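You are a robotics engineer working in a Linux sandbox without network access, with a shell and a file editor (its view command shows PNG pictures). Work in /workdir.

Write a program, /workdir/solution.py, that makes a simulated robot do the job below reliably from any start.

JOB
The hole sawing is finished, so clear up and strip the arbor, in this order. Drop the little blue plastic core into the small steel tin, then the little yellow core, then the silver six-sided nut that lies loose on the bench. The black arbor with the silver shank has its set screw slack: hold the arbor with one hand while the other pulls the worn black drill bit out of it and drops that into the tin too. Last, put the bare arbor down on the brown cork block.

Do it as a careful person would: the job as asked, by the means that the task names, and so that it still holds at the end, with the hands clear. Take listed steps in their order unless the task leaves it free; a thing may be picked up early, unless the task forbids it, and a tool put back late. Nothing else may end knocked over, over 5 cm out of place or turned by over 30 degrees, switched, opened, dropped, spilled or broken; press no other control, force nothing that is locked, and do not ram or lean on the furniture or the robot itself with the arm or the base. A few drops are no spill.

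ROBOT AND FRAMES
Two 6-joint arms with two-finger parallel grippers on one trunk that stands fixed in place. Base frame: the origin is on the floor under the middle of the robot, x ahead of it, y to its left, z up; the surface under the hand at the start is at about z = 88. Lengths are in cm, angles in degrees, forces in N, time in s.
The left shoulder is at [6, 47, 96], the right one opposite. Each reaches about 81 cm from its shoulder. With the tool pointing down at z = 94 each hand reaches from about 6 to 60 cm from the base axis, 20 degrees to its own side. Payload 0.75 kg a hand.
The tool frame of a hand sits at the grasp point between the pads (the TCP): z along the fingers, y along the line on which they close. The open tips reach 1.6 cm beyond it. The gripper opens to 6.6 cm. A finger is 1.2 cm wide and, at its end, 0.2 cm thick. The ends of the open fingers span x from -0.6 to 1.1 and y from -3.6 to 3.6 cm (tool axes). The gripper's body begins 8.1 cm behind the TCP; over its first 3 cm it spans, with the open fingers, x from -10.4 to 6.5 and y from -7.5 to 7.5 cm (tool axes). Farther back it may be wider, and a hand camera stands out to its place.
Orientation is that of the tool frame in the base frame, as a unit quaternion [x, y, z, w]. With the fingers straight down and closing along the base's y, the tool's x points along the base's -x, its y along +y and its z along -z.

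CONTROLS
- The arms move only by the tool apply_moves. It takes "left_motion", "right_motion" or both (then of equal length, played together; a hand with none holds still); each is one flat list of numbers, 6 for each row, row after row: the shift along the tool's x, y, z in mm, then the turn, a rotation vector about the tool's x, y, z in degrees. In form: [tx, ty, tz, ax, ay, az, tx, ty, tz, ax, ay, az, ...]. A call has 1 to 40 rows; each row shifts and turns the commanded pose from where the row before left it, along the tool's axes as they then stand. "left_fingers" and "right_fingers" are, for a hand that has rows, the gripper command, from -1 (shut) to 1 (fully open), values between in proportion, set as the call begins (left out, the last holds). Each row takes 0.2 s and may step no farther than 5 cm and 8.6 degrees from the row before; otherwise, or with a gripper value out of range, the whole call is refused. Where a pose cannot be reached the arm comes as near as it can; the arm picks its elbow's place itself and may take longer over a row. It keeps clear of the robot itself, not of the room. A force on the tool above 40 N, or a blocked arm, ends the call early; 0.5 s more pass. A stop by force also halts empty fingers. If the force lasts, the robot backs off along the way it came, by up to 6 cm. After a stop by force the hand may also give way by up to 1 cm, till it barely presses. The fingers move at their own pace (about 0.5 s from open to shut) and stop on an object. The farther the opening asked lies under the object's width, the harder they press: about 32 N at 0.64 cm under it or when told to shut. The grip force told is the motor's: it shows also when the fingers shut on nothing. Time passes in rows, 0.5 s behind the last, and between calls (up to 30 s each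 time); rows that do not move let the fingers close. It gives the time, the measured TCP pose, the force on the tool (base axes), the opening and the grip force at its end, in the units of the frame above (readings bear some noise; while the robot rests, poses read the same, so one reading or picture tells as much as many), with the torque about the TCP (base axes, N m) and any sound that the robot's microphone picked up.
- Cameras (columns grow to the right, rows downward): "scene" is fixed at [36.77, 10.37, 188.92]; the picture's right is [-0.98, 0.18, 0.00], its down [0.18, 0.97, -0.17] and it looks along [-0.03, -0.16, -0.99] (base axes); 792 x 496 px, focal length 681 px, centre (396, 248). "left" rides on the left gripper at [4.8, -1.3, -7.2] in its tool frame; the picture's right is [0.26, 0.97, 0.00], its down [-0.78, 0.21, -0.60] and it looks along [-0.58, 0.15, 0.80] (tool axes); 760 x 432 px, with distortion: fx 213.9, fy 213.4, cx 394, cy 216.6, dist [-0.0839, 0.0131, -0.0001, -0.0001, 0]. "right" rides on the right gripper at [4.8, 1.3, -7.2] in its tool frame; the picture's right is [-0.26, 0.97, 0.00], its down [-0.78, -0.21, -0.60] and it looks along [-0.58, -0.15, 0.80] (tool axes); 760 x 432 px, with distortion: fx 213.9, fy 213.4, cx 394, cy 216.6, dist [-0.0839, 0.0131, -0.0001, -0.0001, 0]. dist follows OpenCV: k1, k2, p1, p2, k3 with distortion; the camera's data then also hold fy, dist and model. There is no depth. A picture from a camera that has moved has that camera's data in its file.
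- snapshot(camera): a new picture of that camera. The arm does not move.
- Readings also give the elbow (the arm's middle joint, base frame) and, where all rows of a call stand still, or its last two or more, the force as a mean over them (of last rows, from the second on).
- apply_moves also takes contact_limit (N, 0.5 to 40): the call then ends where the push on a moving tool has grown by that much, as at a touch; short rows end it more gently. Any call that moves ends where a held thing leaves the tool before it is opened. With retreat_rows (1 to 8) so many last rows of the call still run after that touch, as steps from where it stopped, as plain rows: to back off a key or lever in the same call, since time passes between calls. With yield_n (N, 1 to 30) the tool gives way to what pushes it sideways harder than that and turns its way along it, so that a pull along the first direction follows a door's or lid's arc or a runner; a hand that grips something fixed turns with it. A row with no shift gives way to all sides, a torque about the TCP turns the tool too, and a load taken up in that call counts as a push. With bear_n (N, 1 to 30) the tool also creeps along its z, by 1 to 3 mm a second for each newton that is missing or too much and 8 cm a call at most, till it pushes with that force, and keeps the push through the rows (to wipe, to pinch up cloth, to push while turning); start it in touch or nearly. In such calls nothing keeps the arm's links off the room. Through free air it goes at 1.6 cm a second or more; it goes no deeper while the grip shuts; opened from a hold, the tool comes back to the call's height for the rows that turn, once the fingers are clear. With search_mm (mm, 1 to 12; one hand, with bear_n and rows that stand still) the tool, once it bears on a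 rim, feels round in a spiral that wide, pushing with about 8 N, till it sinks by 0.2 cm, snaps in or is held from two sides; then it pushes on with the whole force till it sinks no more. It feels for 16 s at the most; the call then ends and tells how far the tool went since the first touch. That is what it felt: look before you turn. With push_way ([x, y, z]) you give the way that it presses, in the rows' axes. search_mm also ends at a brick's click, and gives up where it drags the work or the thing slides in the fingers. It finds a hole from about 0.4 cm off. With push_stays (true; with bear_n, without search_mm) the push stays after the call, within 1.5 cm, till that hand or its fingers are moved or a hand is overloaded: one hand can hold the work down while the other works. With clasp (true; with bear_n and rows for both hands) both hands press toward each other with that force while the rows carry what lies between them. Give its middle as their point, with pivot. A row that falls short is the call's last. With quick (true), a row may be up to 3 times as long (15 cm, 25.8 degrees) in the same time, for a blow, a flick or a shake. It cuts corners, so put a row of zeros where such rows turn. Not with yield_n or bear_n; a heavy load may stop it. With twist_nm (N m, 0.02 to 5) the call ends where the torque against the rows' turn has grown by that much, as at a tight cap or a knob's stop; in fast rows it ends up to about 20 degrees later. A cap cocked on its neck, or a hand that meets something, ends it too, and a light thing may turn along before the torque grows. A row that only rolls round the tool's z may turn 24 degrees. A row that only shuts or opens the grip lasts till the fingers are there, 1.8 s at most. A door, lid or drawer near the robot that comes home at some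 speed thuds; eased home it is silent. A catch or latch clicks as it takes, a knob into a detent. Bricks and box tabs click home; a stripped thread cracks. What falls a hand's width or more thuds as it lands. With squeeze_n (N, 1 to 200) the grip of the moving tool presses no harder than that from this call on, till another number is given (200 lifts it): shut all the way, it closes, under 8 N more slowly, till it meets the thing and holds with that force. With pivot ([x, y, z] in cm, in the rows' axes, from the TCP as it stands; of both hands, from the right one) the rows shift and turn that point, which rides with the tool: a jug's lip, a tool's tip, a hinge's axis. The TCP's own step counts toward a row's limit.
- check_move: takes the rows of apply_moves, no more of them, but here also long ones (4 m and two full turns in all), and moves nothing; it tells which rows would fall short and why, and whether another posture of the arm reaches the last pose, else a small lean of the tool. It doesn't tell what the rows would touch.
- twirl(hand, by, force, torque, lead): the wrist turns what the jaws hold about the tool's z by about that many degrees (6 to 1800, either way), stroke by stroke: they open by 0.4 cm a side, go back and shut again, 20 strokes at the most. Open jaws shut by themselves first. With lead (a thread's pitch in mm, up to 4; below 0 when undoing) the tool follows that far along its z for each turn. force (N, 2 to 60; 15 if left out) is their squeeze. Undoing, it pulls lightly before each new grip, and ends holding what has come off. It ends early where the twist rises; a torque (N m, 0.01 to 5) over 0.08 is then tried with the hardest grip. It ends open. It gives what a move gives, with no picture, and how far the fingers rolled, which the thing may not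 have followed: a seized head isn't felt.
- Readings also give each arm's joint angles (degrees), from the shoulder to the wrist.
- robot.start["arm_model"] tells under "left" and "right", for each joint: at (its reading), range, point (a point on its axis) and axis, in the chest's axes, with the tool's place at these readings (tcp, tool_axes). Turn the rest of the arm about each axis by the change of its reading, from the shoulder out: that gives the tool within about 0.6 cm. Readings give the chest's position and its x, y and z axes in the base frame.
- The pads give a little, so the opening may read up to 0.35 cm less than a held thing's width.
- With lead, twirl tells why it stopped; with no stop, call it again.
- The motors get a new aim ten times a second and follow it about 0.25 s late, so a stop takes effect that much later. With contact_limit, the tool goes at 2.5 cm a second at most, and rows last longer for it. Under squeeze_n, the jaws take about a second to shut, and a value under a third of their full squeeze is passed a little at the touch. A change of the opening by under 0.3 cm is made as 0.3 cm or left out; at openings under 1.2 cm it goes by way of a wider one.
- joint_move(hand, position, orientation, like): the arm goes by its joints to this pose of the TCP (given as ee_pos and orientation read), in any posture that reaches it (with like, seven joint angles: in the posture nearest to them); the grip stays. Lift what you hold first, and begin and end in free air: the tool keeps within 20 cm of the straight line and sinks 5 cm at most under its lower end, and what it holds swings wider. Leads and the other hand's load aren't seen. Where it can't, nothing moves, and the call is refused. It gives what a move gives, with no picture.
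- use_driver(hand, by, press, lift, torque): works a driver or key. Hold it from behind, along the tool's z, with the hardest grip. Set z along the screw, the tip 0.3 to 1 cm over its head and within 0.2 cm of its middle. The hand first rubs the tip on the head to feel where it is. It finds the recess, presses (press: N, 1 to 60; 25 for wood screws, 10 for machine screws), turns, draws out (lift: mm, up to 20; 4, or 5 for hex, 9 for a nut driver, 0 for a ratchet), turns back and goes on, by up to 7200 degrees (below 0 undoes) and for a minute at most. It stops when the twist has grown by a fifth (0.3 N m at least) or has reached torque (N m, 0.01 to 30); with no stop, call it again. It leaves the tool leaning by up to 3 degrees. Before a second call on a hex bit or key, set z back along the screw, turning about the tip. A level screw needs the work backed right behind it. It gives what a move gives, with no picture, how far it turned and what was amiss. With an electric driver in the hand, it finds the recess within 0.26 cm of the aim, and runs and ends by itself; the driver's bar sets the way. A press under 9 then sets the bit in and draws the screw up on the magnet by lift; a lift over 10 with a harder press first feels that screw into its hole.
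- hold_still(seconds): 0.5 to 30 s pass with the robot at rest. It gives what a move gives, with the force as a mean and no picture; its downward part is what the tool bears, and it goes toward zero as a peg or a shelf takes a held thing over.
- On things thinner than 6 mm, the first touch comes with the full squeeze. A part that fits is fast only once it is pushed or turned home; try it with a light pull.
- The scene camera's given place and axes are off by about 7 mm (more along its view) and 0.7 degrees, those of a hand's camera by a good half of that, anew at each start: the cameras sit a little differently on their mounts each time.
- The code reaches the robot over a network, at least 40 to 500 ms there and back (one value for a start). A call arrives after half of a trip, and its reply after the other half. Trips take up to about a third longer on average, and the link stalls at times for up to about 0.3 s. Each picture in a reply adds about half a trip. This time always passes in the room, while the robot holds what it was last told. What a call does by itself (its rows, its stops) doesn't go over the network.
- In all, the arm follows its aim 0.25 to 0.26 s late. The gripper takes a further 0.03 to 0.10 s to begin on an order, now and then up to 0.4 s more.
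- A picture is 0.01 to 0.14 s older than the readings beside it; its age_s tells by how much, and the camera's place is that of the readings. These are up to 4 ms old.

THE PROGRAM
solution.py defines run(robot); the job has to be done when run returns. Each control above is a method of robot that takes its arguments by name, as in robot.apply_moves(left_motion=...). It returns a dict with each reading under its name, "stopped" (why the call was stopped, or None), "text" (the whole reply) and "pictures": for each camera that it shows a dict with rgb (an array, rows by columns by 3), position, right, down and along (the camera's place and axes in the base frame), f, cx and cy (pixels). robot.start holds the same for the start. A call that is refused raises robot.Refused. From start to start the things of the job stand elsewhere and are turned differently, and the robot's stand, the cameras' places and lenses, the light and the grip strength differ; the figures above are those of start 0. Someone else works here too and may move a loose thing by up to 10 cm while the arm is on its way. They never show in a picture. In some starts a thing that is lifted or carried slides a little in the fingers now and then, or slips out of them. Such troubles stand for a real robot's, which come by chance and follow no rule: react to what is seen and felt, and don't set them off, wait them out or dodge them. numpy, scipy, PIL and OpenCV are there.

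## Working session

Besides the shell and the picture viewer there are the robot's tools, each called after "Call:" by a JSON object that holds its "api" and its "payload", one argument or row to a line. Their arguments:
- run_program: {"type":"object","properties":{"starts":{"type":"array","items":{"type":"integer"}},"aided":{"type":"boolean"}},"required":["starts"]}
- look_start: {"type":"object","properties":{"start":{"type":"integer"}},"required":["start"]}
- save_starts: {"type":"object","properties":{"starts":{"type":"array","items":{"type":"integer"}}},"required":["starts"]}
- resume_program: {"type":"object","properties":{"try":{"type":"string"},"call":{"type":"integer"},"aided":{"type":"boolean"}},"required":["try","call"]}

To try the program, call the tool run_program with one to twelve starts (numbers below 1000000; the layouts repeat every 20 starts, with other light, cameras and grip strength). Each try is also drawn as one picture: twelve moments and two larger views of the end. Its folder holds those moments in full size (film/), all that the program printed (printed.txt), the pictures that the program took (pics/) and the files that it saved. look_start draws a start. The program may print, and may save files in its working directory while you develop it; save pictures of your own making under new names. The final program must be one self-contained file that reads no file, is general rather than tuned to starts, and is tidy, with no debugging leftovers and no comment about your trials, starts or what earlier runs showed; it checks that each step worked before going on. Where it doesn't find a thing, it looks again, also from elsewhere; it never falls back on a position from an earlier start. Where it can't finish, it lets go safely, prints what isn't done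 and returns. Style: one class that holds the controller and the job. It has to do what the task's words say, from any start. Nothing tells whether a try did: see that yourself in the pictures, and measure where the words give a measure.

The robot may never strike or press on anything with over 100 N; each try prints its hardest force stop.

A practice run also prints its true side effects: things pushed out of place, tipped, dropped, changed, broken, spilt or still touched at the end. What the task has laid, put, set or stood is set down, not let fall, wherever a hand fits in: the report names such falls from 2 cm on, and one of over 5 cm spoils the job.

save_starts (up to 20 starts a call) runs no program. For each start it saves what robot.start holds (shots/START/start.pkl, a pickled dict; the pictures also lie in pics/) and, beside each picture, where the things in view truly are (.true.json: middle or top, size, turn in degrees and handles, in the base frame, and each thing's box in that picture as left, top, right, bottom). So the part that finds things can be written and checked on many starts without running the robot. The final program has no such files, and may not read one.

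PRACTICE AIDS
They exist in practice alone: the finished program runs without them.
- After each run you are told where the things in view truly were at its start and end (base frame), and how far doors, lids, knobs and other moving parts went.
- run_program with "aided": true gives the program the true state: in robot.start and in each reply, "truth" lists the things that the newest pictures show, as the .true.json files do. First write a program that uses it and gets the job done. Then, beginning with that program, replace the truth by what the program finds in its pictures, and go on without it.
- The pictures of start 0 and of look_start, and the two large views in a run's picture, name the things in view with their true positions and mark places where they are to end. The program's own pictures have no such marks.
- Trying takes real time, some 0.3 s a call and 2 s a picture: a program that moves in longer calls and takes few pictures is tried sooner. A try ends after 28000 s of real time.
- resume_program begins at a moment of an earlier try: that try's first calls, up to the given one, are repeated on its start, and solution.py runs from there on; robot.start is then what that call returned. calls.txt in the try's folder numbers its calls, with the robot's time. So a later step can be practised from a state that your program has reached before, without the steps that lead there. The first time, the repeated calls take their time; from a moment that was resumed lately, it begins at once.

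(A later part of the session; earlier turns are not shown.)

```bash
cd /workdir && ls && wc -l src/*.py && cat mk.sh && cat src/a_head.py src/b_shapes.py src/b_zarm.py
```

```text
dev
dev.txt
mk.sh
moves.txt
pics
runs
shots
solution.py
src
src_v12
src_v9
start0
   96 src/a_head.py
   50 src/b_shapes.py
  121 src/b_zarm.py
  312 src/c_vision.py
  658 src/d_job.py
 1237 total
#!/bin/bash
cd /workdir
if [ "$1" = final ]; then cat src/*.py > solution.py
elif [ "$1" = slip ]; then cat src/*.py dev/wrap.py dev/slip.py > solution.py; echo "_SEED = ${3:-0}; _SLIPS = $2" >> solution.py
else cat src/*.py dev/wrap.py > solution.py; fi
python3 -c "import solution" && wc -l solution.py
"""Clears two cores, a nut and a worn drill bit into a tin and lays the arbor on a cork block.

The scene camera tells roughly where things lie. Before each grip and release a hand camera
measures the thing against the fingers, by fitting its outline to the picture. A thing that the
proper hand can't take is first passed to it by way of a free spot on the bench.

Lengths are in cm, angles in degrees. The place of a thing is [x, y, z, yaw, pitch, roll]; a pose
of a tool is its position and its axes. A mishap that is worth another try raises InterruptedError.
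"""
from types import SimpleNamespace

import cv2
import numpy as np
from scipy.spatial.transform import Rotation

BENCH = 88.0
UP = np.array([0.0, 0.0, 1.0])


# ---------------------------------------------------------------- geometry

def length(v):
    return np.linalg.norm(v, axis=-1)


def unit(v):
    return v / (length(v)[..., None] + 1e-12)


def wrap(angle, period=360.0):
    return (angle + period / 2) % period - period / 2


def ramp(value, low, high):
    """0 up to low, 1 from high on."""
    return np.clip((value - low) / (high - low), 0, 1)


def excess(value, limit, scale):
    """A cost that starts at the limit and is 1 one scale beyond it."""
    return np.maximum((value - limit) / scale, 0) ** 2


def grid(*values):
    """Every combination of the values, one to a row."""
    return np.stack(np.meshgrid(*values, indexing="ij"), -1).reshape(-1, len(values)).astype(float)


def turn(axis, angle):
    """Rotation matrices about x, y or z (axis 0, 1 or 2)."""
    angle = np.radians(angle)
    i, j = (axis + 1) % 3, (axis + 2) % 3
    matrix = np.zeros(np.shape(angle) + (3, 3))
    matrix[..., axis, axis] = 1
    matrix[..., i, i] = matrix[..., j, j] = np.cos(angle)
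    matrix[..., j, i] = np.sin(angle)
    matrix[..., i, j] = -np.sin(angle)
    return matrix


def carried(points, position, axes):
    """Points of a body, for one or many poses of it."""
    return points @ np.swapaxes(axes, -1, -2) + position[..., None, :]


def axes_of(place):
    return turn(2, place[..., 3]) @ turn(1, place[..., 4]) @ turn(0, place[..., 5])


def place_of(position, axes):
    yaw = np.arctan2(axes[1, 0], axes[0, 0])
    pitch = np.arctan2(-axes[2, 0], np.hypot(axes[0, 0], axes[1, 0]))
    return np.r_[position, np.degrees([yaw, pitch, np.arctan2(axes[2, 1], axes[2, 2])])]


def shifted(place, shift):
    return place + np.r_[shift, 0, 0, 0]


def at_place(points, place):
    return carried(points, place[..., :3], axes_of(place))


def ring(radius, z=0.0, sides=24):
    angles = np.arange(sides) * 2 * np.pi / sides
    return np.c_[radius * np.cos(angles), radius * np.sin(angles), np.full(sides, z)]


def post(radius, low, high, sides=24):
    """Corners of an upright prism."""
    return np.r_[ring(radius, low, sides), ring(radius, high, sides)]


def rod(radius, low, high):
    """Corners of a cylinder along x."""
    return post(radius, low, high)[:, [2, 0, 1]]


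# ---------------------------------------------------------------- the things

# How the inside of an outline differs from the bench, as weights of red, green and blue.
DARK, SHINY = np.array([[-1.0, -1, -1], [-3, 0, 4]])
BLUE, YELLOW, BROWN = np.array([[-4.0, 0, 4], [3, 3, -6], [8, 3, -8]])
STEEL = np.zeros(3)  # mirrors the room, so any difference counts


def shape(parts, solid=True, **facts):
    """parts: convex (corners, tint); a part without a tint only hides others.
    rests: the ways it can lie, as (height of its origin, pitch, yaws that look different).
    blob: from above it shows as (inner radius, outer radius, height, tint).
    openings: of the fingers that go for it, with room and without.
    widths: the range that they read when they hold it.
    depth: the tool's z at which they hold it."""
    corners = np.concatenate([part for part, _ in parts])
    return SimpleNamespace(parts=parts, corners=corners, solid=solid, **facts)


def core(tint):
    return shape([(post(0.95, -1, 1), tint)], rests=[(1.0, 0, [0]), (0.95, 90, range(0, 180, 20))],
                 blob=(0.55, 1.6, 1.7, tint), openings=(4.2, 3.6), widths=(1.45, 2.8), depth=0.95)


# The origin of a core or the bit is its middle, that of the nut, tin or cork the middle of its
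# top. The arbor's is the middle of its black body, and its x runs toward the bit.
BIT_HALF, BIT_SEAT = 4.4, 3.8  # half the bit's length; where its middle sits in the arbor
TIN_RADIUS, TIN_HEIGHT, CORK_HEIGHT = 3.8, 6.0, 3.0
ARBOR = [(rod(0.57, -4.6, -1.2), STEEL), (rod(1.2, -1.2, 1.2), DARK),
         (rod(1.64, 1.2, 2.1), DARK), (rod(0.7, 2.1, 3.5), DARK)]
BIT_END = (rod(0.28, 3.5, BIT_SEAT + BIT_HALF), DARK)
SHAPES = {
    "blue core": core(BLUE),
    "yellow core": core(YELLOW),
    "nut": shape([(ring(1.386, 0, 6), STEEL), (ring(0.72), STEEL), (post(1.386, -0.7, 0, 6), STEEL)],
                 solid=False, rests=[(0.7, 0, range(0, 60, 10))], blob=(1.0, 1.9, 0.7, STEEL),
                 openings=(4.6, 4.0), widths=(2.0, 2.95), depth=1.25),
    "tin": shape([(ring(TIN_RADIUS - 0.12), STEEL)], rests=[(TIN_HEIGHT, 0, [0])],
                 blob=(1.6, 6.0, 1.5, SHINY)),
    "cork block": shape([(grid([-5.5, 5.5], [-3.1, 3.1], [-CORK_HEIGHT, 0]), BROWN)],
                        rests=[(CORK_HEIGHT, 0, range(0, 180, 6))], blob=(1.8, 7.5, 3.0, BROWN)),
    "arbor": shape(ARBOR, rests=[(1.52, -11, range(0, 360, 10))], blob=(0.9, 3.0, 2.0, DARK),
                   openings=(5.2, 3.3), widths=(2.0, 3.15), depth=0.55),
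    "arbor with bit": shape(ARBOR + [BIT_END]),
    "bit": shape([(rod(0.3, -BIT_HALF, BIT_HALF), DARK)], rests=[(0.3, 0, range(0, 180, 5))],
                 blob=(0.0, 0.9, 0.3, DARK), openings=(3.2, 2.0), widths=(0.08, 0.9), depth=1.25),
}
TIN_WALL = post(TIN_RADIUS, -TIN_HEIGHT, 0)


# ---------------------------------------------------------------- the arms

SHOULDERS = {"left": np.array([6.0, 47, 96]), "right": np.array([6.0, -47, 96])}
UPPER_ARM, FOREARM, HAND = 30.594, 30.0, 19.97
WRIST_AXES = np.array([[0.0, 0, -1], [0, 1, 0], [1, 0, 0]])
FINGERS_DOWN = np.diag([-1.0, 1, -1])
FULL_OPENING = 6.6
PAD_X = 0.3  # of the middle of the pads, in the tool frame
# Cross-sections of a finger in the tool frame: z, least x, greatest x, thickness.
FINGER = np.array([[1.57, -0.17, 0.81, 0.15], [-1.5, -0.69, 1.47, 1.36], [-2.6, -0.9, 1.6, 1.8],
                   [-4.5, -1.6, 1.9, 3.4], [-6.0, -2.0, 2.0, 3.4]])
# The rail, the hand camera and the bracket opposite it, in the tool frame.
HAND_BODY = np.r_[grid([-2.5, 2.5], np.linspace(-7.5, 7.5, 9), [-8.1]),
                  grid([4.8], [-2.5, 0, 2.5], [-7.0]), grid([6.5], [-2.5, 0, 2.5], [-8.1, -11]),
                  grid([-10.6, -8.3, -6], [-2.2, 0, 2.2], [-8.5, -12.4])]


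def facing(yaw, lean):
    """Axes of a tool that leans toward the yaw, with its camera behind and its pads level."""
    return turn(2, yaw) @ turn(1, -np.asarray(lean)) @ FINGERS_DOWN


def finger_parts(opening, first, last):
    """Corners of both fingers between two of their cross-sections."""
    return [np.array([[x, side * (opening / 2 + y), z] for z, x0, x1, thick in FINGER[first:last + 1]
                      for x in (x0, x1) for y in (0, thick)]) for side in (-1, 1)]


def finger_points(opening):
    """Points along the edges of both fingers."""
    corners = np.reshape(finger_parts(opening, 0, 4), (2, 5, 4, 3))
    return np.concatenate([corners[:, :-1] * (1 - share) + corners[:, 1:] * share
                           for share in (0, 0.33, 0.67)]).reshape(-1, 3)


def joints_for(side, position, axes):
    """Azimuth, upper arm from the vertical, elbow bend, and the wrist's roll, pitch and spin."""
    wrist = position - HAND * axes[..., 2] - SHOULDERS[side]
    span = length(wrist)
    bend = np.arccos(np.clip((span ** 2 - UPPER_ARM ** 2 - FOREARM ** 2) / (2 * UPPER_ARM * FOREARM), -1, 1))
    upper = (np.arccos(wrist[..., 2] / span)
             - np.arctan2(FOREARM * np.sin(bend), UPPER_ARM + FOREARM * np.cos(bend)))
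    azimuth, upper, bend = np.degrees([np.arctan2(wrist[..., 1], wrist[..., 0]), upper, bend])
    m = turn(1, 90 - upper - bend) @ turn(2, -azimuth) @ axes @ WRIST_AXES
    roll, pitch, spin = np.degrees([np.arctan2(m[..., 1, 0], -m[..., 2, 0]),
                                    np.arccos(np.clip(m[..., 0, 0], -1, 1)),
                                    np.arctan2(m[..., 0, 1], m[..., 0, 2])])
    return np.stack([azimuth, upper, bend, roll, pitch, spin], -1)


def pose_for(side, joints):
    azimuth, upper, bend, roll, pitch, spin = joints
    upper_arm = turn(2, azimuth) @ turn(1, upper - 90)
    forearm = upper_arm @ turn(1, bend)
    axes = forearm @ turn(0, roll) @ turn(1, pitch) @ turn(0, spin) @ WRIST_AXES.T
    return SHOULDERS[side] + UPPER_ARM * upper_arm[:, 0] + FOREARM * forearm[:, 0] + HAND * axes[:, 2], axes


def strain(side, position, axes):
    """How hard poses are for the arm: 0 at ease, 1 near a limit."""
    span = length(position - HAND * axes[..., 2] - SHOULDERS[side])
    roll, pitch, spin = np.moveaxis(abs(joints_for(side, position, axes)[..., 3:]), -1, 0)
    return (excess(span, 53, 4.5) + excess(span, 57.5, 0.7) + excess(-span, -30, 6)
            + excess(roll, 100, 40) + excess(spin, 155, 10)
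            + excess(pitch, 112, 8) + excess(-pitch, -28, 10))


def glide(side, start, end, step):
    """Poses that lead from one to another without winding the wrist up."""
    def numbers(position, axes):
        swing = unit(np.cross(-UP, axes[:, 2])) * np.arccos(np.clip(-axes[2, 2], -1, 1))
        level = Rotation.from_rotvec(-swing).as_matrix() @ axes
        outward = position - SHOULDERS[side]
        azimuth = np.degrees(np.arctan2(outward[1], outward[0]))
        yaw = np.degrees(np.arctan2(-level[1, 0], -level[0, 0]))
        spin = joints_for(side, position, axes)[5]
        return np.r_[position, np.degrees(swing), azimuth - spin + wrap(yaw - azimuth + spin)]

    first, last = numbers(*start), numbers(*end)
    count = int(max(length((last - first)[:3]) / step, length((last - first)[3:]) / 5)) + 1
    path = np.linspace(first, last, count + 1)[1:]
    swings = Rotation.from_rotvec(path[:, 3:6], degrees=True).as_matrix()
    return path[:, :3], swings @ turn(2, path[:, 6]) @ FINGERS_DOWN


def rows_between(start, end):
    """The rows of apply_moves that take the commanded pose from one to the other."""
    shift, axes = end[0] - start[0], start[1]
    twist = Rotation.from_matrix(axes.T @ end[1]).as_rotvec(degrees=True)
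    count = int(max(length(shift) / 4.5, length(twist) / 8)) + 1
    rows = []
    for _ in range(count):
        rows.append(np.r_[10 * shift @ axes, twist] / count)
        axes = axes @ Rotation.from_rotvec(twist / count, degrees=True).as_matrix()
    return rows


def grips(name, places, to_pull=False):
    """The tool poses that grip a thing, a row of choices for each of its places.
    to_pull: only those that hold the arbor from behind and leave room at its bit."""
    leans = [-20, -10, 0, 10, 20, 25, 30, 35, 40, 45]
    if to_pull:
        choices = grid([0], [30, 35, 40])
    elif name in ("arbor", "bit"):
        choices = grid([0, 180], leans[:-1])
    else:
        lying = abs(places[..., 4]).max() > 45
        choices = grid(range(0, 360, 60 if name == "nut" else 90 if lying else 15), leans)
    offsets = np.zeros((len(choices), 3))
    offsets[:, 0] = {"arbor": -0.4, "bit": -2.5 * np.cos(np.radians(choices[:, 0]))}.get(name, 0)
    offsets[:, 2] = -0.35 if name == "nut" else 0
    axes = facing(places[..., None, 3] + choices[:, 0], choices[:, 1])
    return at_place(offsets, places) - axes @ [PAD_X, 0, SHAPES[name].depth], axes


def bit_grip(places):
    """The tool pose that grips the end of the bit, for places of the arbor."""
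    axes = facing(places[..., 3], -42)
    return places[..., :3] + 6.3 * axes_of(places)[..., 0] - axes @ [PAD_X, 0, 0.25], axes
```

```bash
cd /workdir && cat src/c_vision.py
```

```text
# ---------------------------------------------------------------- seeing

CELL = 0.25
MAP_X, MAP_Y = np.arange(14, 78, CELL), np.arange(-50, 50, CELL)
MAP = grid(MAP_X, MAP_Y, [0]).reshape(len(MAP_X), len(MAP_Y), 3)
SURE = 0.42  # the least score at which a thing counts as seen


def view_of(picture):
    """A picture with its camera; 'hidden' marks the pixels that tell nothing."""
    rgb = cv2.GaussianBlur(np.asarray(picture["rgb"], np.float32), (0, 0), 0.6)
    axes = np.stack([picture["right"], picture["down"], picture["along"]], 1)
    return SimpleNamespace(
        rgb=rgb, hidden=np.zeros(rgb.shape[:2], np.float32), wood=np.ones(3),
        position=np.array(picture["position"], float), axes=Rotation.from_matrix(axes).as_matrix(),
        focal=np.array([picture["f"], picture.get("fy", picture["f"])], np.float32),
        centre=np.array([picture["cx"], picture["cy"]], np.float32),
        lens=[float(k) for k in picture.get("dist", (0, 0))[:2]])


def project(view, points):
    local = ((points - view.position) @ view.axes).astype(np.float32)
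    flat = local[..., :2] / np.maximum(local[..., 2:], 0.01)
    r2 = np.minimum(flat[..., :1] ** 2 + flat[..., 1:] ** 2, 9)
    return view.centre + view.focal * flat * (1 + view.lens[0] * r2 + view.lens[1] * r2 * r2)


def hide(view, corners, margin=3):
    """Marks the pixels that a convex body covers, and some more around them."""
    points = np.concatenate([corners, (corners[:, None] + corners).reshape(-1, 3) / 2])
    hull = np.int32(cv2.convexHull(np.float32(project(view, points).clip(-5000, 5000))))
    cv2.fillConvexPoly(view.hidden, hull, 1)
    cv2.polylines(view.hidden, [hull], True, 1, 2 * margin)


def sample(view, points):
    """The colours seen at a table of points, relative to the bench's, and which are in sight."""
    pixels = project(view, points)
    hidden = cv2.remap(view.hidden, pixels, None, cv2.INTER_NEAREST, borderValue=1)
    return cv2.remap(view.rgb, pixels, None, cv2.INTER_LINEAR) / view.wood.astype(np.float32), hidden == 0


def take_wood_colour(view, middle, half):
    """Sets the bench's colour from a square of it."""
    steps = np.linspace(-half, half, 40)
    view.wood = np.ones(3)
    colours, seen = sample(view, grid(middle[0] + steps, middle[1] + steps, [BENCH])[None])
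    colours = colours[seen] if seen.any() else view.rgb.reshape(-1, 3)
    light = colours.sum(1)
    view.wood = np.median(colours[light >= 0.7 * np.percentile(light, 80)], 0) + 1


def is_wood(colours):
    light = colours.mean(-1)
    return (abs(colours[..., 0] - colours[..., 2]) < 0.13 * (light + 0.2)) & (light > 0.5) & (light < 1.4)


def outline(form, eye, count):
    """Points on a shape's outline as seen from the eye, with outward normals and tints."""
    ahead = unit(-eye)
    across = unit(np.cross(ahead, np.eye(3)[np.argmin(abs(ahead))]))
    plane = np.stack([across, np.cross(ahead, across)], 1)

    def flat(points):
        return (points - eye) @ plane / np.maximum((points - eye) @ ahead, 0.01)[:, None]

    hulls = [corners[cv2.convexHull(np.float32(flat(corners) * 1000), returnPoints=False)[:, 0]]
             for corners, _ in form.parts]
    sides = [np.roll(flat(hull), -1, 0) - flat(hull) for hull in hulls]
    ends = [np.r_[0, np.cumsum(length(side))] for side in sides]
    spacing = sum(end[-1] for end, part in zip(ends, form.parts) if part[1] is not None) / count
    found = []
    for i, (hull, (_, tint)) in enumerate(zip(hulls, form.parts)):
        if tint is None:
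            continue
        at = np.interp(np.arange(spacing / 2, ends[i][-1], spacing), ends[i], range(len(ends[i])))
        first = at.astype(int) % len(hull)
        edges = np.roll(hull, -1, 0)[first] - hull[first]
        points = hull[first] + edges * (at % 1)[:, None]
        normals = unit(np.cross(edges, points - eye))
        normals *= np.sign(((points - hull.mean(0)) * normals).sum(1, keepdims=True))
        keep = np.ones(len(points), bool)
        for j, other in enumerate(hulls):
            if form.solid and j != i:
                offset = flat(points + 0.1 * normals)[:, None] - flat(other)
                left = sides[j][:, 0] * offset[..., 1] - sides[j][:, 1] * offset[..., 0]
                keep &= (left.min(1) < 0) & (left.max(1) > 0)
        found.append(np.c_[points, normals, np.tile(tint, (len(points), 1))][keep])
    found = np.concatenate(found)
    return found[:, :3], found[:, 3:6], found[:, 6:]


def strength(step, tints):
    """How clearly steps in colour go the way of the tints, up to 1."""
    steel = np.hypot(1.3 * step.sum(-1), 6 * (step[..., 2] - step[..., 0]))
    return np.tanh(np.where(tints.any(-1), (step * tints).sum(-1), steel))


def contrast(view, form, places, gap, count=130):
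    """For places that lie close together: how well the picture shows that outline, up to 1."""
    middle = np.median(places[:, :3], 0)
    points, normals, tints = outline(form, (view.position - middle) @ axes_of(places[0]), count)
    gap = max(gap, 1.3 * length(view.position - middle) / view.focal[0])
    colours, seen = sample(view, at_place(np.r_[points - gap * normals, points + gap * normals], places))
    count = len(points)
    seen = seen[:, :count] & seen[:, count:]
    total = (strength(colours[:, :count] - colours[:, count:], tints) * seen).sum(1)
    return total / np.maximum(0.8 * seen.sum(1) + 0.2 * count, 0.55 * count)


def in_sight(view, form, place):
    """The share of an outline that a view shows."""
    points, _, _ = outline(form, (view.position - place[:3]) @ axes_of(place), 60)
    return sample(view, at_place(points, place)[None])[1].mean()


def refine(view, form, place, slack, expected=None):
    """The best place near the given one, and its contrast.
    slack: how far each of the six numbers may plausibly lie from the expected ones."""
    rng = np.random.default_rng(0)
    slack = np.maximum(slack, 1e-4)
    expected = place if expected is None else expected
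    ray = unit(place[:3] - view.position)
    depth = np.r_[ray, 0, 0, 0] * min(slack[2], 0.6) / max(abs(ray[2]), 0.3)
    first = np.diag(np.minimum(slack, [0.25, 0.25, 0.1, 4, 4, 4]) ** 2) + np.outer(depth, depth)
    spread = first
    for gap in (0.3, 0.25, 0.2, 0.15, 0.1, 0.1, 0, 0, 0, 0, 0):
        places = rng.multivariate_normal(place, spread + 0.002 * first, 160, method="cholesky")
        places[0] = place
        scores = contrast(view, form, places, gap)
        best = np.argsort(0.012 * (((places - expected) / slack) ** 2).sum(1) - scores)[:24]
        offsets = places[best] - place
        place, spread = places[best].mean(0), offsets.T @ offsets / len(best)
    return place, contrast(view, form, place[None], 0.12)[0]


def six_sided(view, place):
    """How well the edges at a nut's rim keep to its three directions: about 0 for a washer."""
    steps = np.arange(-1.6, 1.61, 0.08)
    points = grid(steps, steps, [0]).reshape(len(steps), -1, 3)
    colours, seen = sample(view, at_place(points, place))
    slope = cv2.Scharr(colours.mean(-1), -1, 0, 1) + 1j * cv2.Scharr(colours.mean(-1), -1, 1, 0)
    weights = abs(slope) * seen * (abs(length(points) - 1.25) < 0.2)
    return -(weights * np.cos(6 * np.angle(slope))).sum() / (weights.sum() + 1e-6)


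def likeness(view, name, place):
    """How well what lies within and around an outline suits the thing, from 0 to 1."""
    def colours(points):
        found, seen = sample(view, at_place(points, place)[None])
        return (found[seen] if seen.any() else found[0]) + 0.02

    def light(points, percent=50):
        return np.percentile(colours(points).mean(1), percent)

    def blueness(points):
        return np.median(np.log(colours(points)) @ [-1, 0, 1])

    eye = (view.position - place[:3]) @ axes_of(place)
    points, normals, _ = outline(SHAPES[name], eye, 60)
    wood_around = is_wood(colours(points + 0.8 * normals)).mean()
    suits = ramp(wood_around, 0.25, 0.55)
    if name.endswith("core"):
        tinge = blueness(post(0.6, -0.6, 0.6, 12))
        suits *= ramp(tinge, 0.25, 0.42) if name == "blue core" else ramp(-tinge, 0, 0.12)
        bore = 1 - light(ring(0.1, 1)) / light(ring(0.65, 1))
        return suits * (0.85 if abs(place[4]) > 45 else 0.6 + 0.4 * ramp(bore, 0.05, 0.2))
    if name == "nut" and length(eye) < 40:
        return suits * ramp(six_sided(view, place), 0.12, 0.3)
    if name == "nut":
        face, hole, rim = light(ring(1.0)), light(ring(0.35)), ring(1.28, 0, 12)
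        corners = (colours(rim[::2]).mean() - colours(rim[1::2]).mean()) / (abs(face - light(ring(1.8))) + 0.1)
        wide_hole = (face - light(ring(0.58))) / (abs(face - hole) + 0.01)
        return suits * ramp(corners, 0.03, 0.25) * ramp(face - hole, 0.03, 0.15) * ramp(wide_hole, 0.3, 0.7)
    if name == "tin":
        mouth = np.r_[ring(1, 0, 8), ring(2, 0, 16), ring(2.9)]
        below = length((mouth + (mouth - eye) * TIN_HEIGHT / max(eye[2], 0.1))[:, :2])
        floor, wall = mouth[below < 3.2], mouth[below > 4.2]
        suits *= ramp(light(floor, 80), 0.6, 0.9) if len(floor) > 14 and length(eye) > 40 else 1
        return suits * (ramp(-light(wall, 70), -1.0, -0.85) if len(wall) > 14 else 1)
    if name == "cork block":
        steps = np.arange(-1, 1.1, 0.4)
        patches = grid([-4, 0, 4], [-1.5, 1.5], [0])[:, None] + grid(steps, steps, [0])
        found, seen = sample(view, at_place(patches, place))
        speckles = np.median(abs(np.diff(found[..., 2])), 1)[seen.mean(1) > 0.7]
        return suits * (ramp(np.percentile(speckles, 40), 0.015, 0.03) if len(speckles) else 0.8)
    if name == "arbor":
        shank = rod(0.2, -3.8, -2.2)
        shine = ramp(light(shank) - light(rod(0.7, -0.6, 1.4)), 0, 0.15)
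        on_cork = place[2] > BENCH + CORK_HEIGHT
        return (1 if on_cork else suits) * (0.75 + 0.25 * shine) * ramp(blueness(shank), -0.25, -0.05)
    if name == "bit":
        beyond = [contrast(view, shape([(rod(0.3, x - 1, x + 1), DARK)]), place[None], 0.2)[0] for x in (-6, 6)]
        return ramp(wood_around, 0.55, 0.85) * ramp(-max(beyond), -0.45, -0.2)
    return ramp(contrast(view, shape([BIT_END]), place[None], 0.15)[0], 0.15, 0.35)


def search(view, name, spot, radius, rests, doubt, trust=0.0):
    """The best place of a thing within the radius of a spot, and its score.
    doubt: how far its height may be off, as the camera's place isn't known exactly.
    trust: the share of the score that its outline earns alone."""
    form = SHAPES[name]
    step = 0.5 if name == "cork block" else 0.28
    steps = np.arange(-(radius // step), radius // step + 1) * step
    fits = []
    for height, pitch, yaws in rests:
        places = [grid(spot[0] + steps, spot[1] + steps, [BENCH + height], [yaw], [pitch], [0]) for yaw in yaws]
        scores = np.concatenate([contrast(view, form, part, step, 60) for part in places])
        places = np.concatenate(places)
        slack = np.array([1.5, 1.5, doubt, 25 if len(yaws) > 1 else 0, 5 * doubt, 4 * doubt])
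        for _ in range(min(2 + int(radius / 2), len(steps))):
            start = places[np.argmax(scores)]
            scores[(length(places[:, :2] - start[:2]) < 0.9) & (abs(wrap(places[:, 3] - start[3])) < 90)] = -1
            place, score = refine(view, form, start, slack)
            fits.append((place, score * (trust + (1 - trust) * likeness(view, name, place))))
    return max(fits, key=lambda fit: fit[1])


def rests_near(name, place):
    """The ways a thing can lie, kept to about this one if it is a long thing."""
    rests = SHAPES[name].rests
    if name not in ("arbor", "bit", "cork block"):
        return rests
    height = rests[0][0] + (CORK_HEIGHT if name == "arbor" and place[2] > BENCH + CORK_HEIGHT else 0)
    return [(height, rests[0][1], place[3] + np.arange(-18, 19, 6))]


def fit_fingers(view, opening):
    """For a view in the tool frame: how far the fingertips show from their place, and how well."""
    form = shape([(part, DARK) for part in finger_parts(opening, 0, 1)]
                 + [(part, None) for part in finger_parts(opening, 1, 3)])
    steps = np.arange(-1.0, 1.01, 0.1)
    places = grid(steps, steps, [-0.5, 0, 0.5], [0], [0], [0])
    start = places[np.argmax(contrast(view, form, places, 0.2))]
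    place, score = refine(view, form, start, np.array([2.0, 2, 2, 0, 0, 0]), np.zeros(6))
    return place[:3], score


def blur(image, size):
    return cv2.GaussianBlur(np.float32(image), (0, 0), size / CELL)


def disc(radius):
    return cv2.getStructuringElement(cv2.MORPH_ELLIPSE, (2 * int(radius / CELL) + 1,) * 2)


def widen(area, radius):
    return cv2.dilate(np.uint8(area), disc(radius)) > 0


def depth_in(area):
    """How far each cell of the map lies within an area."""
    return CELL * cv2.distanceTransform(np.uint8(area), cv2.DIST_L2, 5)


def map_value(table, points):
    cells = np.rint((points[..., :2] - MAP[0, 0, :2]) / CELL).astype(int).clip(0, np.array(table.shape) - 1)
    return table[cells[..., 0], cells[..., 1]]


def read_bench(view):
    """Areas of the map: what is in sight, the bench's extent, and where something lies."""
    colours, seen = sample(view, MAP + BENCH * UP)
    light, wood = colours.mean(-1), seen & is_wood(blur(colours, 0.3))
    _, labels, stats, _ = cv2.connectedComponentsWithStats(cv2.morphologyEx(np.uint8(wood), cv2.MORPH_OPEN, disc(1.5)))
    large = np.flatnonzero(stats[:, cv2.CC_STAT_AREA] * CELL ** 2 > 150)
    points = cv2.findNonZero(np.uint8(np.isin(labels, large[large > 0])))
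    extent = np.zeros(wood.shape, np.uint8)
    if points is not None:
        cv2.fillConvexPoly(extent, cv2.convexHull(points), 1)
    around = (blur(light * wood, 3) + 0.01) / (blur(wood, 3) + 0.01)
    odd = seen & (~wood | (blur(light, 0.3) < 0.72 * around) | (light > 1.17 * around))
    clutter = cv2.morphologyEx(cv2.morphologyEx(np.uint8(odd), cv2.MORPH_CLOSE, disc(0.75)), cv2.MORPH_OPEN, disc(0.25))
    return seen, extent > 0, clutter > 0


def footprint(view, name, place):
    """The area of the map that a thing covers in a view from above."""
    area = np.zeros(MAP.shape[:2], np.uint8)
    for corners, _ in SHAPES[name].parts:
        rays = at_place(corners, place) - view.position
        points = view.position + rays * (BENCH - view.position[2]) / rays[:, 2:]
        cells = np.rint((points - MAP[0, 0])[:, 1::-1] / CELL).astype(np.int32)
        cv2.fillConvexPoly(area, cv2.convexHull(cells), 1)
    return area > 0


def likely_spots(view, name, area, count):
    """The spots in an area of the map where a blob of the thing's size and colour shows best."""
    inner, outer, height, tint = SHAPES[name].blob
    rings = np.r_[ring(inner, BENCH + height, 12), ring(outer, BENCH + height, 12)]
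    spots, found = MAP[area], [np.zeros(0)]
    for first in range(0, len(spots), 10000):
        colours, seen = sample(view, spots[first:first + 10000, None] + rings)
        steps = strength(0.5 * (colours[:, :12] - colours[:, 12:]), tint)
        plain = 1 - strength(0.3 * (colours[:, 12:] - 1), STEEL)
        found.append(np.sort(np.maximum(steps, 0) * plain * seen[:, :12], 1)[:, 2:9].mean(1))
    scores = np.zeros(area.shape, np.float32)
    scores[area] = np.concatenate(found)
    scores = blur(scores, 1.5 if name == "bit" else 0.12 * outer)
    peaks = (scores == cv2.dilate(scores, disc(max(outer, 1.5)))) & (scores > 0.004)
    return MAP[peaks][np.argsort(-scores[peaks])[:count]]


def find_all(view, name, area, doubt):
    """The places in an area of the map where the thing seems to lie, the likeliest first."""
    radius = {"tin": 2.3, "cork block": 3.1, "arbor": 1.5, "bit": 1.5}.get(name, 0.6)
    spots = likely_spots(view, name, area, {"nut": 12, "arbor": 5, "bit": 8}.get(name, 4))
    fits = [search(view, name, spot, radius, SHAPES[name].rests, doubt) for spot in spots]
    return [(place, score) for place, score in sorted(fits, key=lambda fit: -fit[1]) if score > 0.1]
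```

```bash
cd /workdir && sed -n 1,330p src/d_job.py
```

```text
# ---------------------------------------------------------------- the job

SIDES = ("left", "right")
OTHER = {"left": "right", "right": "left"}
TARGETS = ("tin", "cork block")
PARKS = {"left": (np.array([12.0, 24, 106]), facing(-80, 0)),
         "right": (np.array([12.0, -24, 106]), facing(80, 0))}
# How far a joint's command has to lead it, going down and going up; refined as the arm moves.
LEADS = np.array([[-0.2, -2.0, -1.2, -0.2, -0.3, -0.3], [0.2, 0.0, 0.0, 0.2, 0.2, 0.3]])
CLUTTER_HEIGHT = 3.2
HIGH, LOW = 8.0, 4.2  # of a hand and its load above the bench, to pass over the tin or the rest
TOO_HARD = 1.6  # the strain from which a thing counts as out of reach
TRIES = 14


class Job:
    """Drives both arms and does the job."""

    def __init__(self, robot):
        self.robot = robot
        self.reply = robot.start
        self.arms = {}
        for side in SIDES:
            position, axes = self.pose(side)
            view = view_of(robot.start["pictures"][side])
            self.arms[side] = SimpleNamespace(
                command=(position, axes), leads=LEADS.copy(), parked=False, load=None,
                camera=((view.position - position) @ axes, axes.T @ view.axes), mounts=[], mishaps=[])
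            self.hand_view(side, position + [8, 0, 0], robot.start)
        self.scene = None  # the last view from above, with the areas of the map read from it
        self.shift = np.zeros(3)  # what the hand cameras say has to be added to its places
        self.room = None  # for each cell of the map, the distance to what lies on the bench
        self.places = {}
        self.misses = []  # (name, place) where the scene camera saw a thing that wasn't there
        self.first_view = None
        self.left_over_tin = set()
        self.bit_gripped = False

    # ------------------------------------------------------------ the steps

    def work(self):
        steps = [("the blue core is not in the tin", lambda: self.clear_away("blue core")),
                 ("the yellow core is not in the tin", lambda: self.clear_away("yellow core")),
                 ("the nut is not in the tin", lambda: self.clear_away("nut")),
                 ("the bit is not out of the arbor", self.strip_arbor),
                 ("the bit is not in the tin", lambda: self.clear_away("bit")),
                 ("the arbor is not on the cork block", self.lay_arbor)]
        try:
            while steps:
                self.persist(steps[0][1])
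                steps.pop(0)
        except RuntimeError as trouble:
            print(f"Giving up: {trouble}. Not done: " + "; ".join(text for text, _ in steps) + ".")
        for side in SIDES:
            try:
                self.persist(lambda: self.withdraw(side))
            except RuntimeError:
                print(f"The {side} hand could not be withdrawn.")

    def persist(self, step):
        """Calls a step, which does what comes next, till it finds that it is done."""
        for _ in range(TRIES):
            try:
                if step():
                    return
            except (InterruptedError, self.robot.Refused) as mishap:
                print(f"Trying again: {mishap}")
                for side, arm in self.arms.items():
                    arm.mishaps.append(self.pose(side))
        raise RuntimeError("too many tries")

    def clear_away(self, name):
        if name in self.left_over_tin and self.survey(name) is None:
            return True
        self.known("tin")
        if self.fetch("right", name):
            self.drop_in_tin("right")
        return False

    def strip_arbor(self):
        if self.holder("bit") and self.holder("arbor"):
            return self.draw_bit()
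        if self.holder("bit"):  # the arbor has slipped, and may hang on it
            self.set_down("right", *self.pose("right"), BENCH)
        elif self.bit_gripped and self.survey("bit") is not None:
            return True
        elif self.fetch("left", "arbor", to_pull=True):
            self.grip_bit()
        return False

    def lay_arbor(self):
        if not self.holder("arbor") and self.arbor_on_cork():
            return True
        self.known("cork block")
        if self.fetch("left", "arbor"):
            self.lay_on_cork("left")
        return False

    def withdraw(self, side):
        if self.arms[side].load:
            self.set_down(side, *self.free_spot(side, 0), BENCH)
        self.stand_aside(side)
        return True

    # ------------------------------------------------------------ handling

    def holder(self, name):
        return next((side for side, arm in self.arms.items() if arm.load and arm.load.name == name), None)

    def fetch(self, taker, name, to_pull=False):
        """Takes a thing, or brings it to where that hand can. Tells whether the hand has it."""
        side = self.holder(name)
        if side is None:
            place = self.find(name)
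            ease = {hand: strain(hand, *grips(name, place)).min()
                    for hand, arm in self.arms.items() if not arm.load}
            direct = strain(taker, *grips(name, place, to_pull)).min() < TOO_HARD
            side = taker if direct else min(ease, key=ease.get)
            if ease[side] > 3 * TOO_HARD:
                self.misses.append((name, shifted(place, -self.shift)))
                raise InterruptedError(f"the {name} seems out of reach")
            self.pick(side, name, place, to_pull and direct)
        load = self.arms[side].load
        if side == taker and (load.to_pull or not to_pull):
            return True
        spot = self.free_spot(side, 0, lambda places: strain(taker, *grips(name, places, to_pull)).min(-1))
        self.set_down(side, *spot, BENCH)
        return False

    def pick(self, side, name, place, to_pull):
        form, arm = SHAPES[name], self.arms[side]
        position, axes = self.best_grip(side, name, place, to_pull)
        self.travel(side, position - 8 * axes[:, 2], axes, FULL_OPENING)
        place = self.confirm(side, name, place)
        position, axes = self.best_grip(side, name, place, to_pull, axes)
        if abs(wrap(place_of(position, self.pose(side)[1].T @ axes)[3])) > 25:
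            self.reach(side, position - 8 * axes[:, 2], axes)
        wide, narrow = form.openings
        cramped = self.clearance(carried(finger_points(wide), position, axes)).min() < 0
        for distance, opening in ((3.8, wide), (1.2, narrow if cramped else wide)):
            self.reach(side, position - distance * axes[:, 2], axes, opening=opening)
            place = self.follow(side, name, place)
            positions, choices = grips(name, place, to_pull)
            nearest = np.argmin(length((choices - axes).reshape(-1, 9)))
            position, axes = positions[nearest], choices[nearest]
        self.touch(side, position, axes, 0.8 if name in ("nut", "bit") else 0.0)
        self.take_hold(side, name, place)
        arm.load.to_pull = to_pull
        position, axes = self.pose(side)
        self.reach(side, position + 3.0 * UP, axes, leeway=0.8)

    def take_hold(self, side, name, place):
        """Shuts the fingers on a thing and notes how it sits in them."""
        position, axes = self.pose(side)
        low, high = SHAPES[name].widths
        if not low < self.set_fingers(side, 0) < high:
            self.set_fingers(side, SHAPES[name].openings[1])
            raise InterruptedError(f"the fingers did not close on the {name}")
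        self.left_over_tin.discard(name)
        self.arms[side].load = SimpleNamespace(
            name=name, position=(place[:3] - position) @ axes * [1, 0, 1], axes=axes.T @ axes_of(place),
            tool_position=position, tool_axes=axes, place=place, to_pull=False)

    def let_go(self, side, gap):
        self.arms[side].load = None
        return self.set_fingers(side, self.reply[side + "_width"] + gap)

    def set_down(self, side, position, axes, level):
        """Brings the load over a pose, lowers it till it rests on the level, and lets go."""
        position = position + (level - self.lowest(side, position, axes, load_only=True)) * UP
        self.travel(side, position + (BENCH + LOW - level) * UP, axes)
        self.touch(side, position, axes, 1.8)
        self.places[self.arms[side].load.name] = self.load_place(side)
        position, width = self.pose(side)[0], self.let_go(side, 0.6)
        # By steps and rising, so that the thing doesn't roll and the tips drag nothing along.
        for rise, gap in ((0.3, 0), (0.3, 0.6), (0.3, 1.3), (0.3, 2.2), (2.5, 2.2)):
            self.move(side, [(position + rise * UP, axes)], opening=width + gap)

    def drop_in_tin(self, side):
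        name = self.arms[side].load.name
        self.stand_aside(OTHER[side])
        tin = self.known("tin")
        offset, axes = self.best_release(side, tin)
        above = offset + max(HIGH - TIN_HEIGHT - self.lowest(side, offset, axes), 0) * UP
        if name == "bit":
            above -= 0.7 * (offset + self.low_end(side, axes)) * [1, 1, 0]
        lean = np.degrees(np.arcsin(-axes[2, 0]))
        steep = axes @ turn(1, lean - np.clip(lean, -40, 40))
        distance = max(7.0, (HIGH - TIN_HEIGHT - self.lowest(side, np.zeros(3), steep)) / -steep[2, 2])
        self.travel(side, tin[:3] - distance * steep[:, 2], steep)
        tin = self.confirm(side, "tin", tin)
        for goal in (above, offset):
            self.reach(side, tin[:3] + goal, axes)
            tin = self.follow(side, "tin", tin)
        if length((self.pose(side)[0] - tin[:3] - offset)[:2]) > 0.6:
            self.reach(side, tin[:3] + offset, axes)
        self.check_loads(side)
        self.let_go(side, 1.2)
        self.left_over_tin.add(name)
        self.move(side, [(tin[:3] + offset + 2.5 * UP, axes)])

    def low_end(self, side, axes):
        """Where the held bit's lower end lies from the TCP."""
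        load = self.arms[side].load
        along = (axes @ load.axes)[..., 0]
        return axes @ load.position - np.sign(along[..., 2:]) * BIT_HALF * along

    def grip_bit(self):
        """The left hand holds the arbor low over the bench and the right one takes the bit's end."""
        def pulling(places):
            position, axes = bit_grip(places)
            drawn = position + 7 * axes_of(places)[..., 0]
            return sum(self.cost("right", at, axes, 3.0) for at in (position, drawn, position - 8 * axes[..., 2])) / 2

        self.stand_aside("right")
        self.travel("left", *self.free_spot("left", LOW, pulling))
        arbor = self.load_place("left")
        position, axes = bit_grip(arbor)
        self.travel("right", position - 8 * axes[:, 2], axes, FULL_OPENING)
        for distance, radius in ((4.0, 2.5), (1.8, 1.0), (0.0, 0.6)):
            self.check_loads("left")
            arbor = self.follow("right", "arbor with bit", arbor, radius)
            position, axes = bit_grip(arbor)
            self.reach("right", position - distance * axes[:, 2], axes, opening=SHAPES["bit"].openings[0])
        self.take_hold("right", "bit", shifted(arbor, BIT_SEAT * axes_of(arbor)[:, 0]))
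        self.bit_gripped = True

    def draw_bit(self):
        """Tells whether the bit has come out, with the arbor still in the other hand."""
        load = self.arms["right"].load
        start, along = load.tool_position, axes_of(load.place)[:, 0]
        self.move("right", [(start + 7 * along, load.tool_axes)], step=0.6)
        self.check_loads("left")
        return (self.pose("right")[0] - start) @ along > 5.5

    def lay_on_cork(self, side):
        load = self.arms[side].load
        cork = self.known("cork block")
        turns = np.arange(0, 360, 5.0)
        positions, choices = self.poses_with_load(side, cork, turns)
        across = np.sin(np.radians(turns + load.place[3] - cork[3])) ** 2
        best = np.argmin(self.cost(side, positions, choices, 5.0) + 1.5 * across ** 2 + 0.3 * across)
        offset, axes = positions[best] - cork[:3], choices[best]
        lift = (LOW - CORK_HEIGHT) * UP
        self.travel(side, cork[:3] + offset + lift - 1.5 * unit(axes[:, 2] * [1, 1, 0]), axes)
        cork = self.confirm(side, "cork block", cork)
        self.reach(side, cork[:3] + offset + lift, axes)
        cork = self.follow(side, "cork block", cork)
        self.set_down(side, cork[:3] + offset, axes, BENCH + CORK_HEIGHT)

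    def arbor_on_cork(self):
        arbor = self.survey("arbor")
        if arbor is None or "cork block" not in self.places:
            return False
        cork = self.places["cork block"]
        return all(abs((arbor - cork)[:3] @ axes_of(cork)) < [4.8, 2.6, 2.5])

    # ------------------------------------------------------------ planning

    def load_place(self, side, position=None, axes=None):
        load = self.arms[side].load
        if position is None:
            position, axes = self.pose(side)
        return place_of(position + axes @ load.position, axes @ load.axes)

    def load_points(self, side):
        """The load's corners in the tool frame."""
        load = self.arms[side].load
        if not load:
            return np.zeros((0, 3))
        return carried(SHAPES["arbor with bit" if load.to_pull else load.name].corners, load.position, load.axes)

    def lowest(self, side, position, axes, load_only=False):
        """The height of the lowest point of a hand and its load."""
        points = self.load_points(side)
        if not load_only:
            points = np.r_[points, finger_points(3.0), HAND_BODY]
        return carried(points, position, axes)[..., 2].min(-1)

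    def clearance(self, points):
        """How far points are from the tin's wall and from whatever else lies on the bench."""
        gap = np.maximum(map_value(self.room, points - self.shift), points[..., 2] - BENCH - CLUTTER_HEIGHT)
        if "tin" in self.places:
            offset = points - self.places["tin"][:3]
            gap = np.minimum(gap, np.maximum(abs(length(offset[..., :2]) - TIN_RADIUS), offset[..., 2]))
        return gap

    def crowding(self, side, positions, axes, opening):
        """A cost for poses that bring the hand near to things."""
        fingers = self.clearance(carried(finger_points(opening), positions, axes)).min(-1)
        body = carried(HAND_BODY, positions, axes)
        body = np.minimum(self.clearance(body), body[..., 2] - BENCH).min(-1)
        return excess(-fingers, -1.4, 1.0) + excess(-body, -2.6, 1.3)

    def cost(self, side, positions, axes, opening):
        """A cost for poses that are hard to reach, near to things, or like one that ended in a mishap."""
        costs = strain(side, positions, axes) + self.crowding(side, positions, axes, opening)
        for position, bad in self.arms[side].mishaps:
            costs += 0.5 * np.exp(-5 * ((axes - bad) ** 2).sum((-1, -2)) - (length(positions - position) / 15) ** 2)
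        return costs

    def best_grip(self, side, name, place, to_pull, near=None):
        positions, axes = grips(name, place, to_pull)
        costs = (self.cost(side, positions, axes, SHAPES[name].openings[0])
                 + 0.5 * self.cost(side, positions - 8 * axes[..., 2], axes, FULL_OPENING)
                 + 2.0 * (axes[:, 2, 0] + (0.45 if name == "bit" else 0.15)) ** 2)
        if near is not None:
            costs += 0.5 * length((axes - near).reshape(-1, 9))
        return positions[np.argmin(costs)], axes[np.argmin(costs)]

    def poses_with_load(self, side, spots, turns):
        """Tool poses that stand the load on spots, as it lay but turned about the vertical."""
        load = self.arms[side].load
        axes = turn(2, turns) @ load.tool_axes
        middle = load.position + load.axes @ [-0.5 if load.name == "arbor" else 0, 0, 0]
        height = -self.lowest(side, -axes @ middle, axes, load_only=True)
        return spots[..., :3] + height[..., None] * UP - axes @ middle, axes

    def free_spot(self, side, lift, next_cost=None):
        """A pose that has the load over free bench, where what comes next is easy too."""
        load = self.arms[side].load
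        choices = grid(np.arange(24, 52, 2.0), np.arange(-15, 19, 3.0), [BENCH + lift], np.arange(0, 360, 15))
        free = map_value(self.scene.free, choices - np.r_[self.shift, 0])
        choices, free = choices[free > min(3, free.max() - 1)], free[free > min(3, free.max() - 1)]
        positions, axes = self.poses_with_load(side, choices, choices[:, 3])
        places = np.c_[positions + axes @ load.position, choices[:, 3] + load.place[3],
                       np.tile(load.place[4:], (len(choices), 1))]
        points = carried(self.load_points(side)[::5], positions, axes) - self.shift
```

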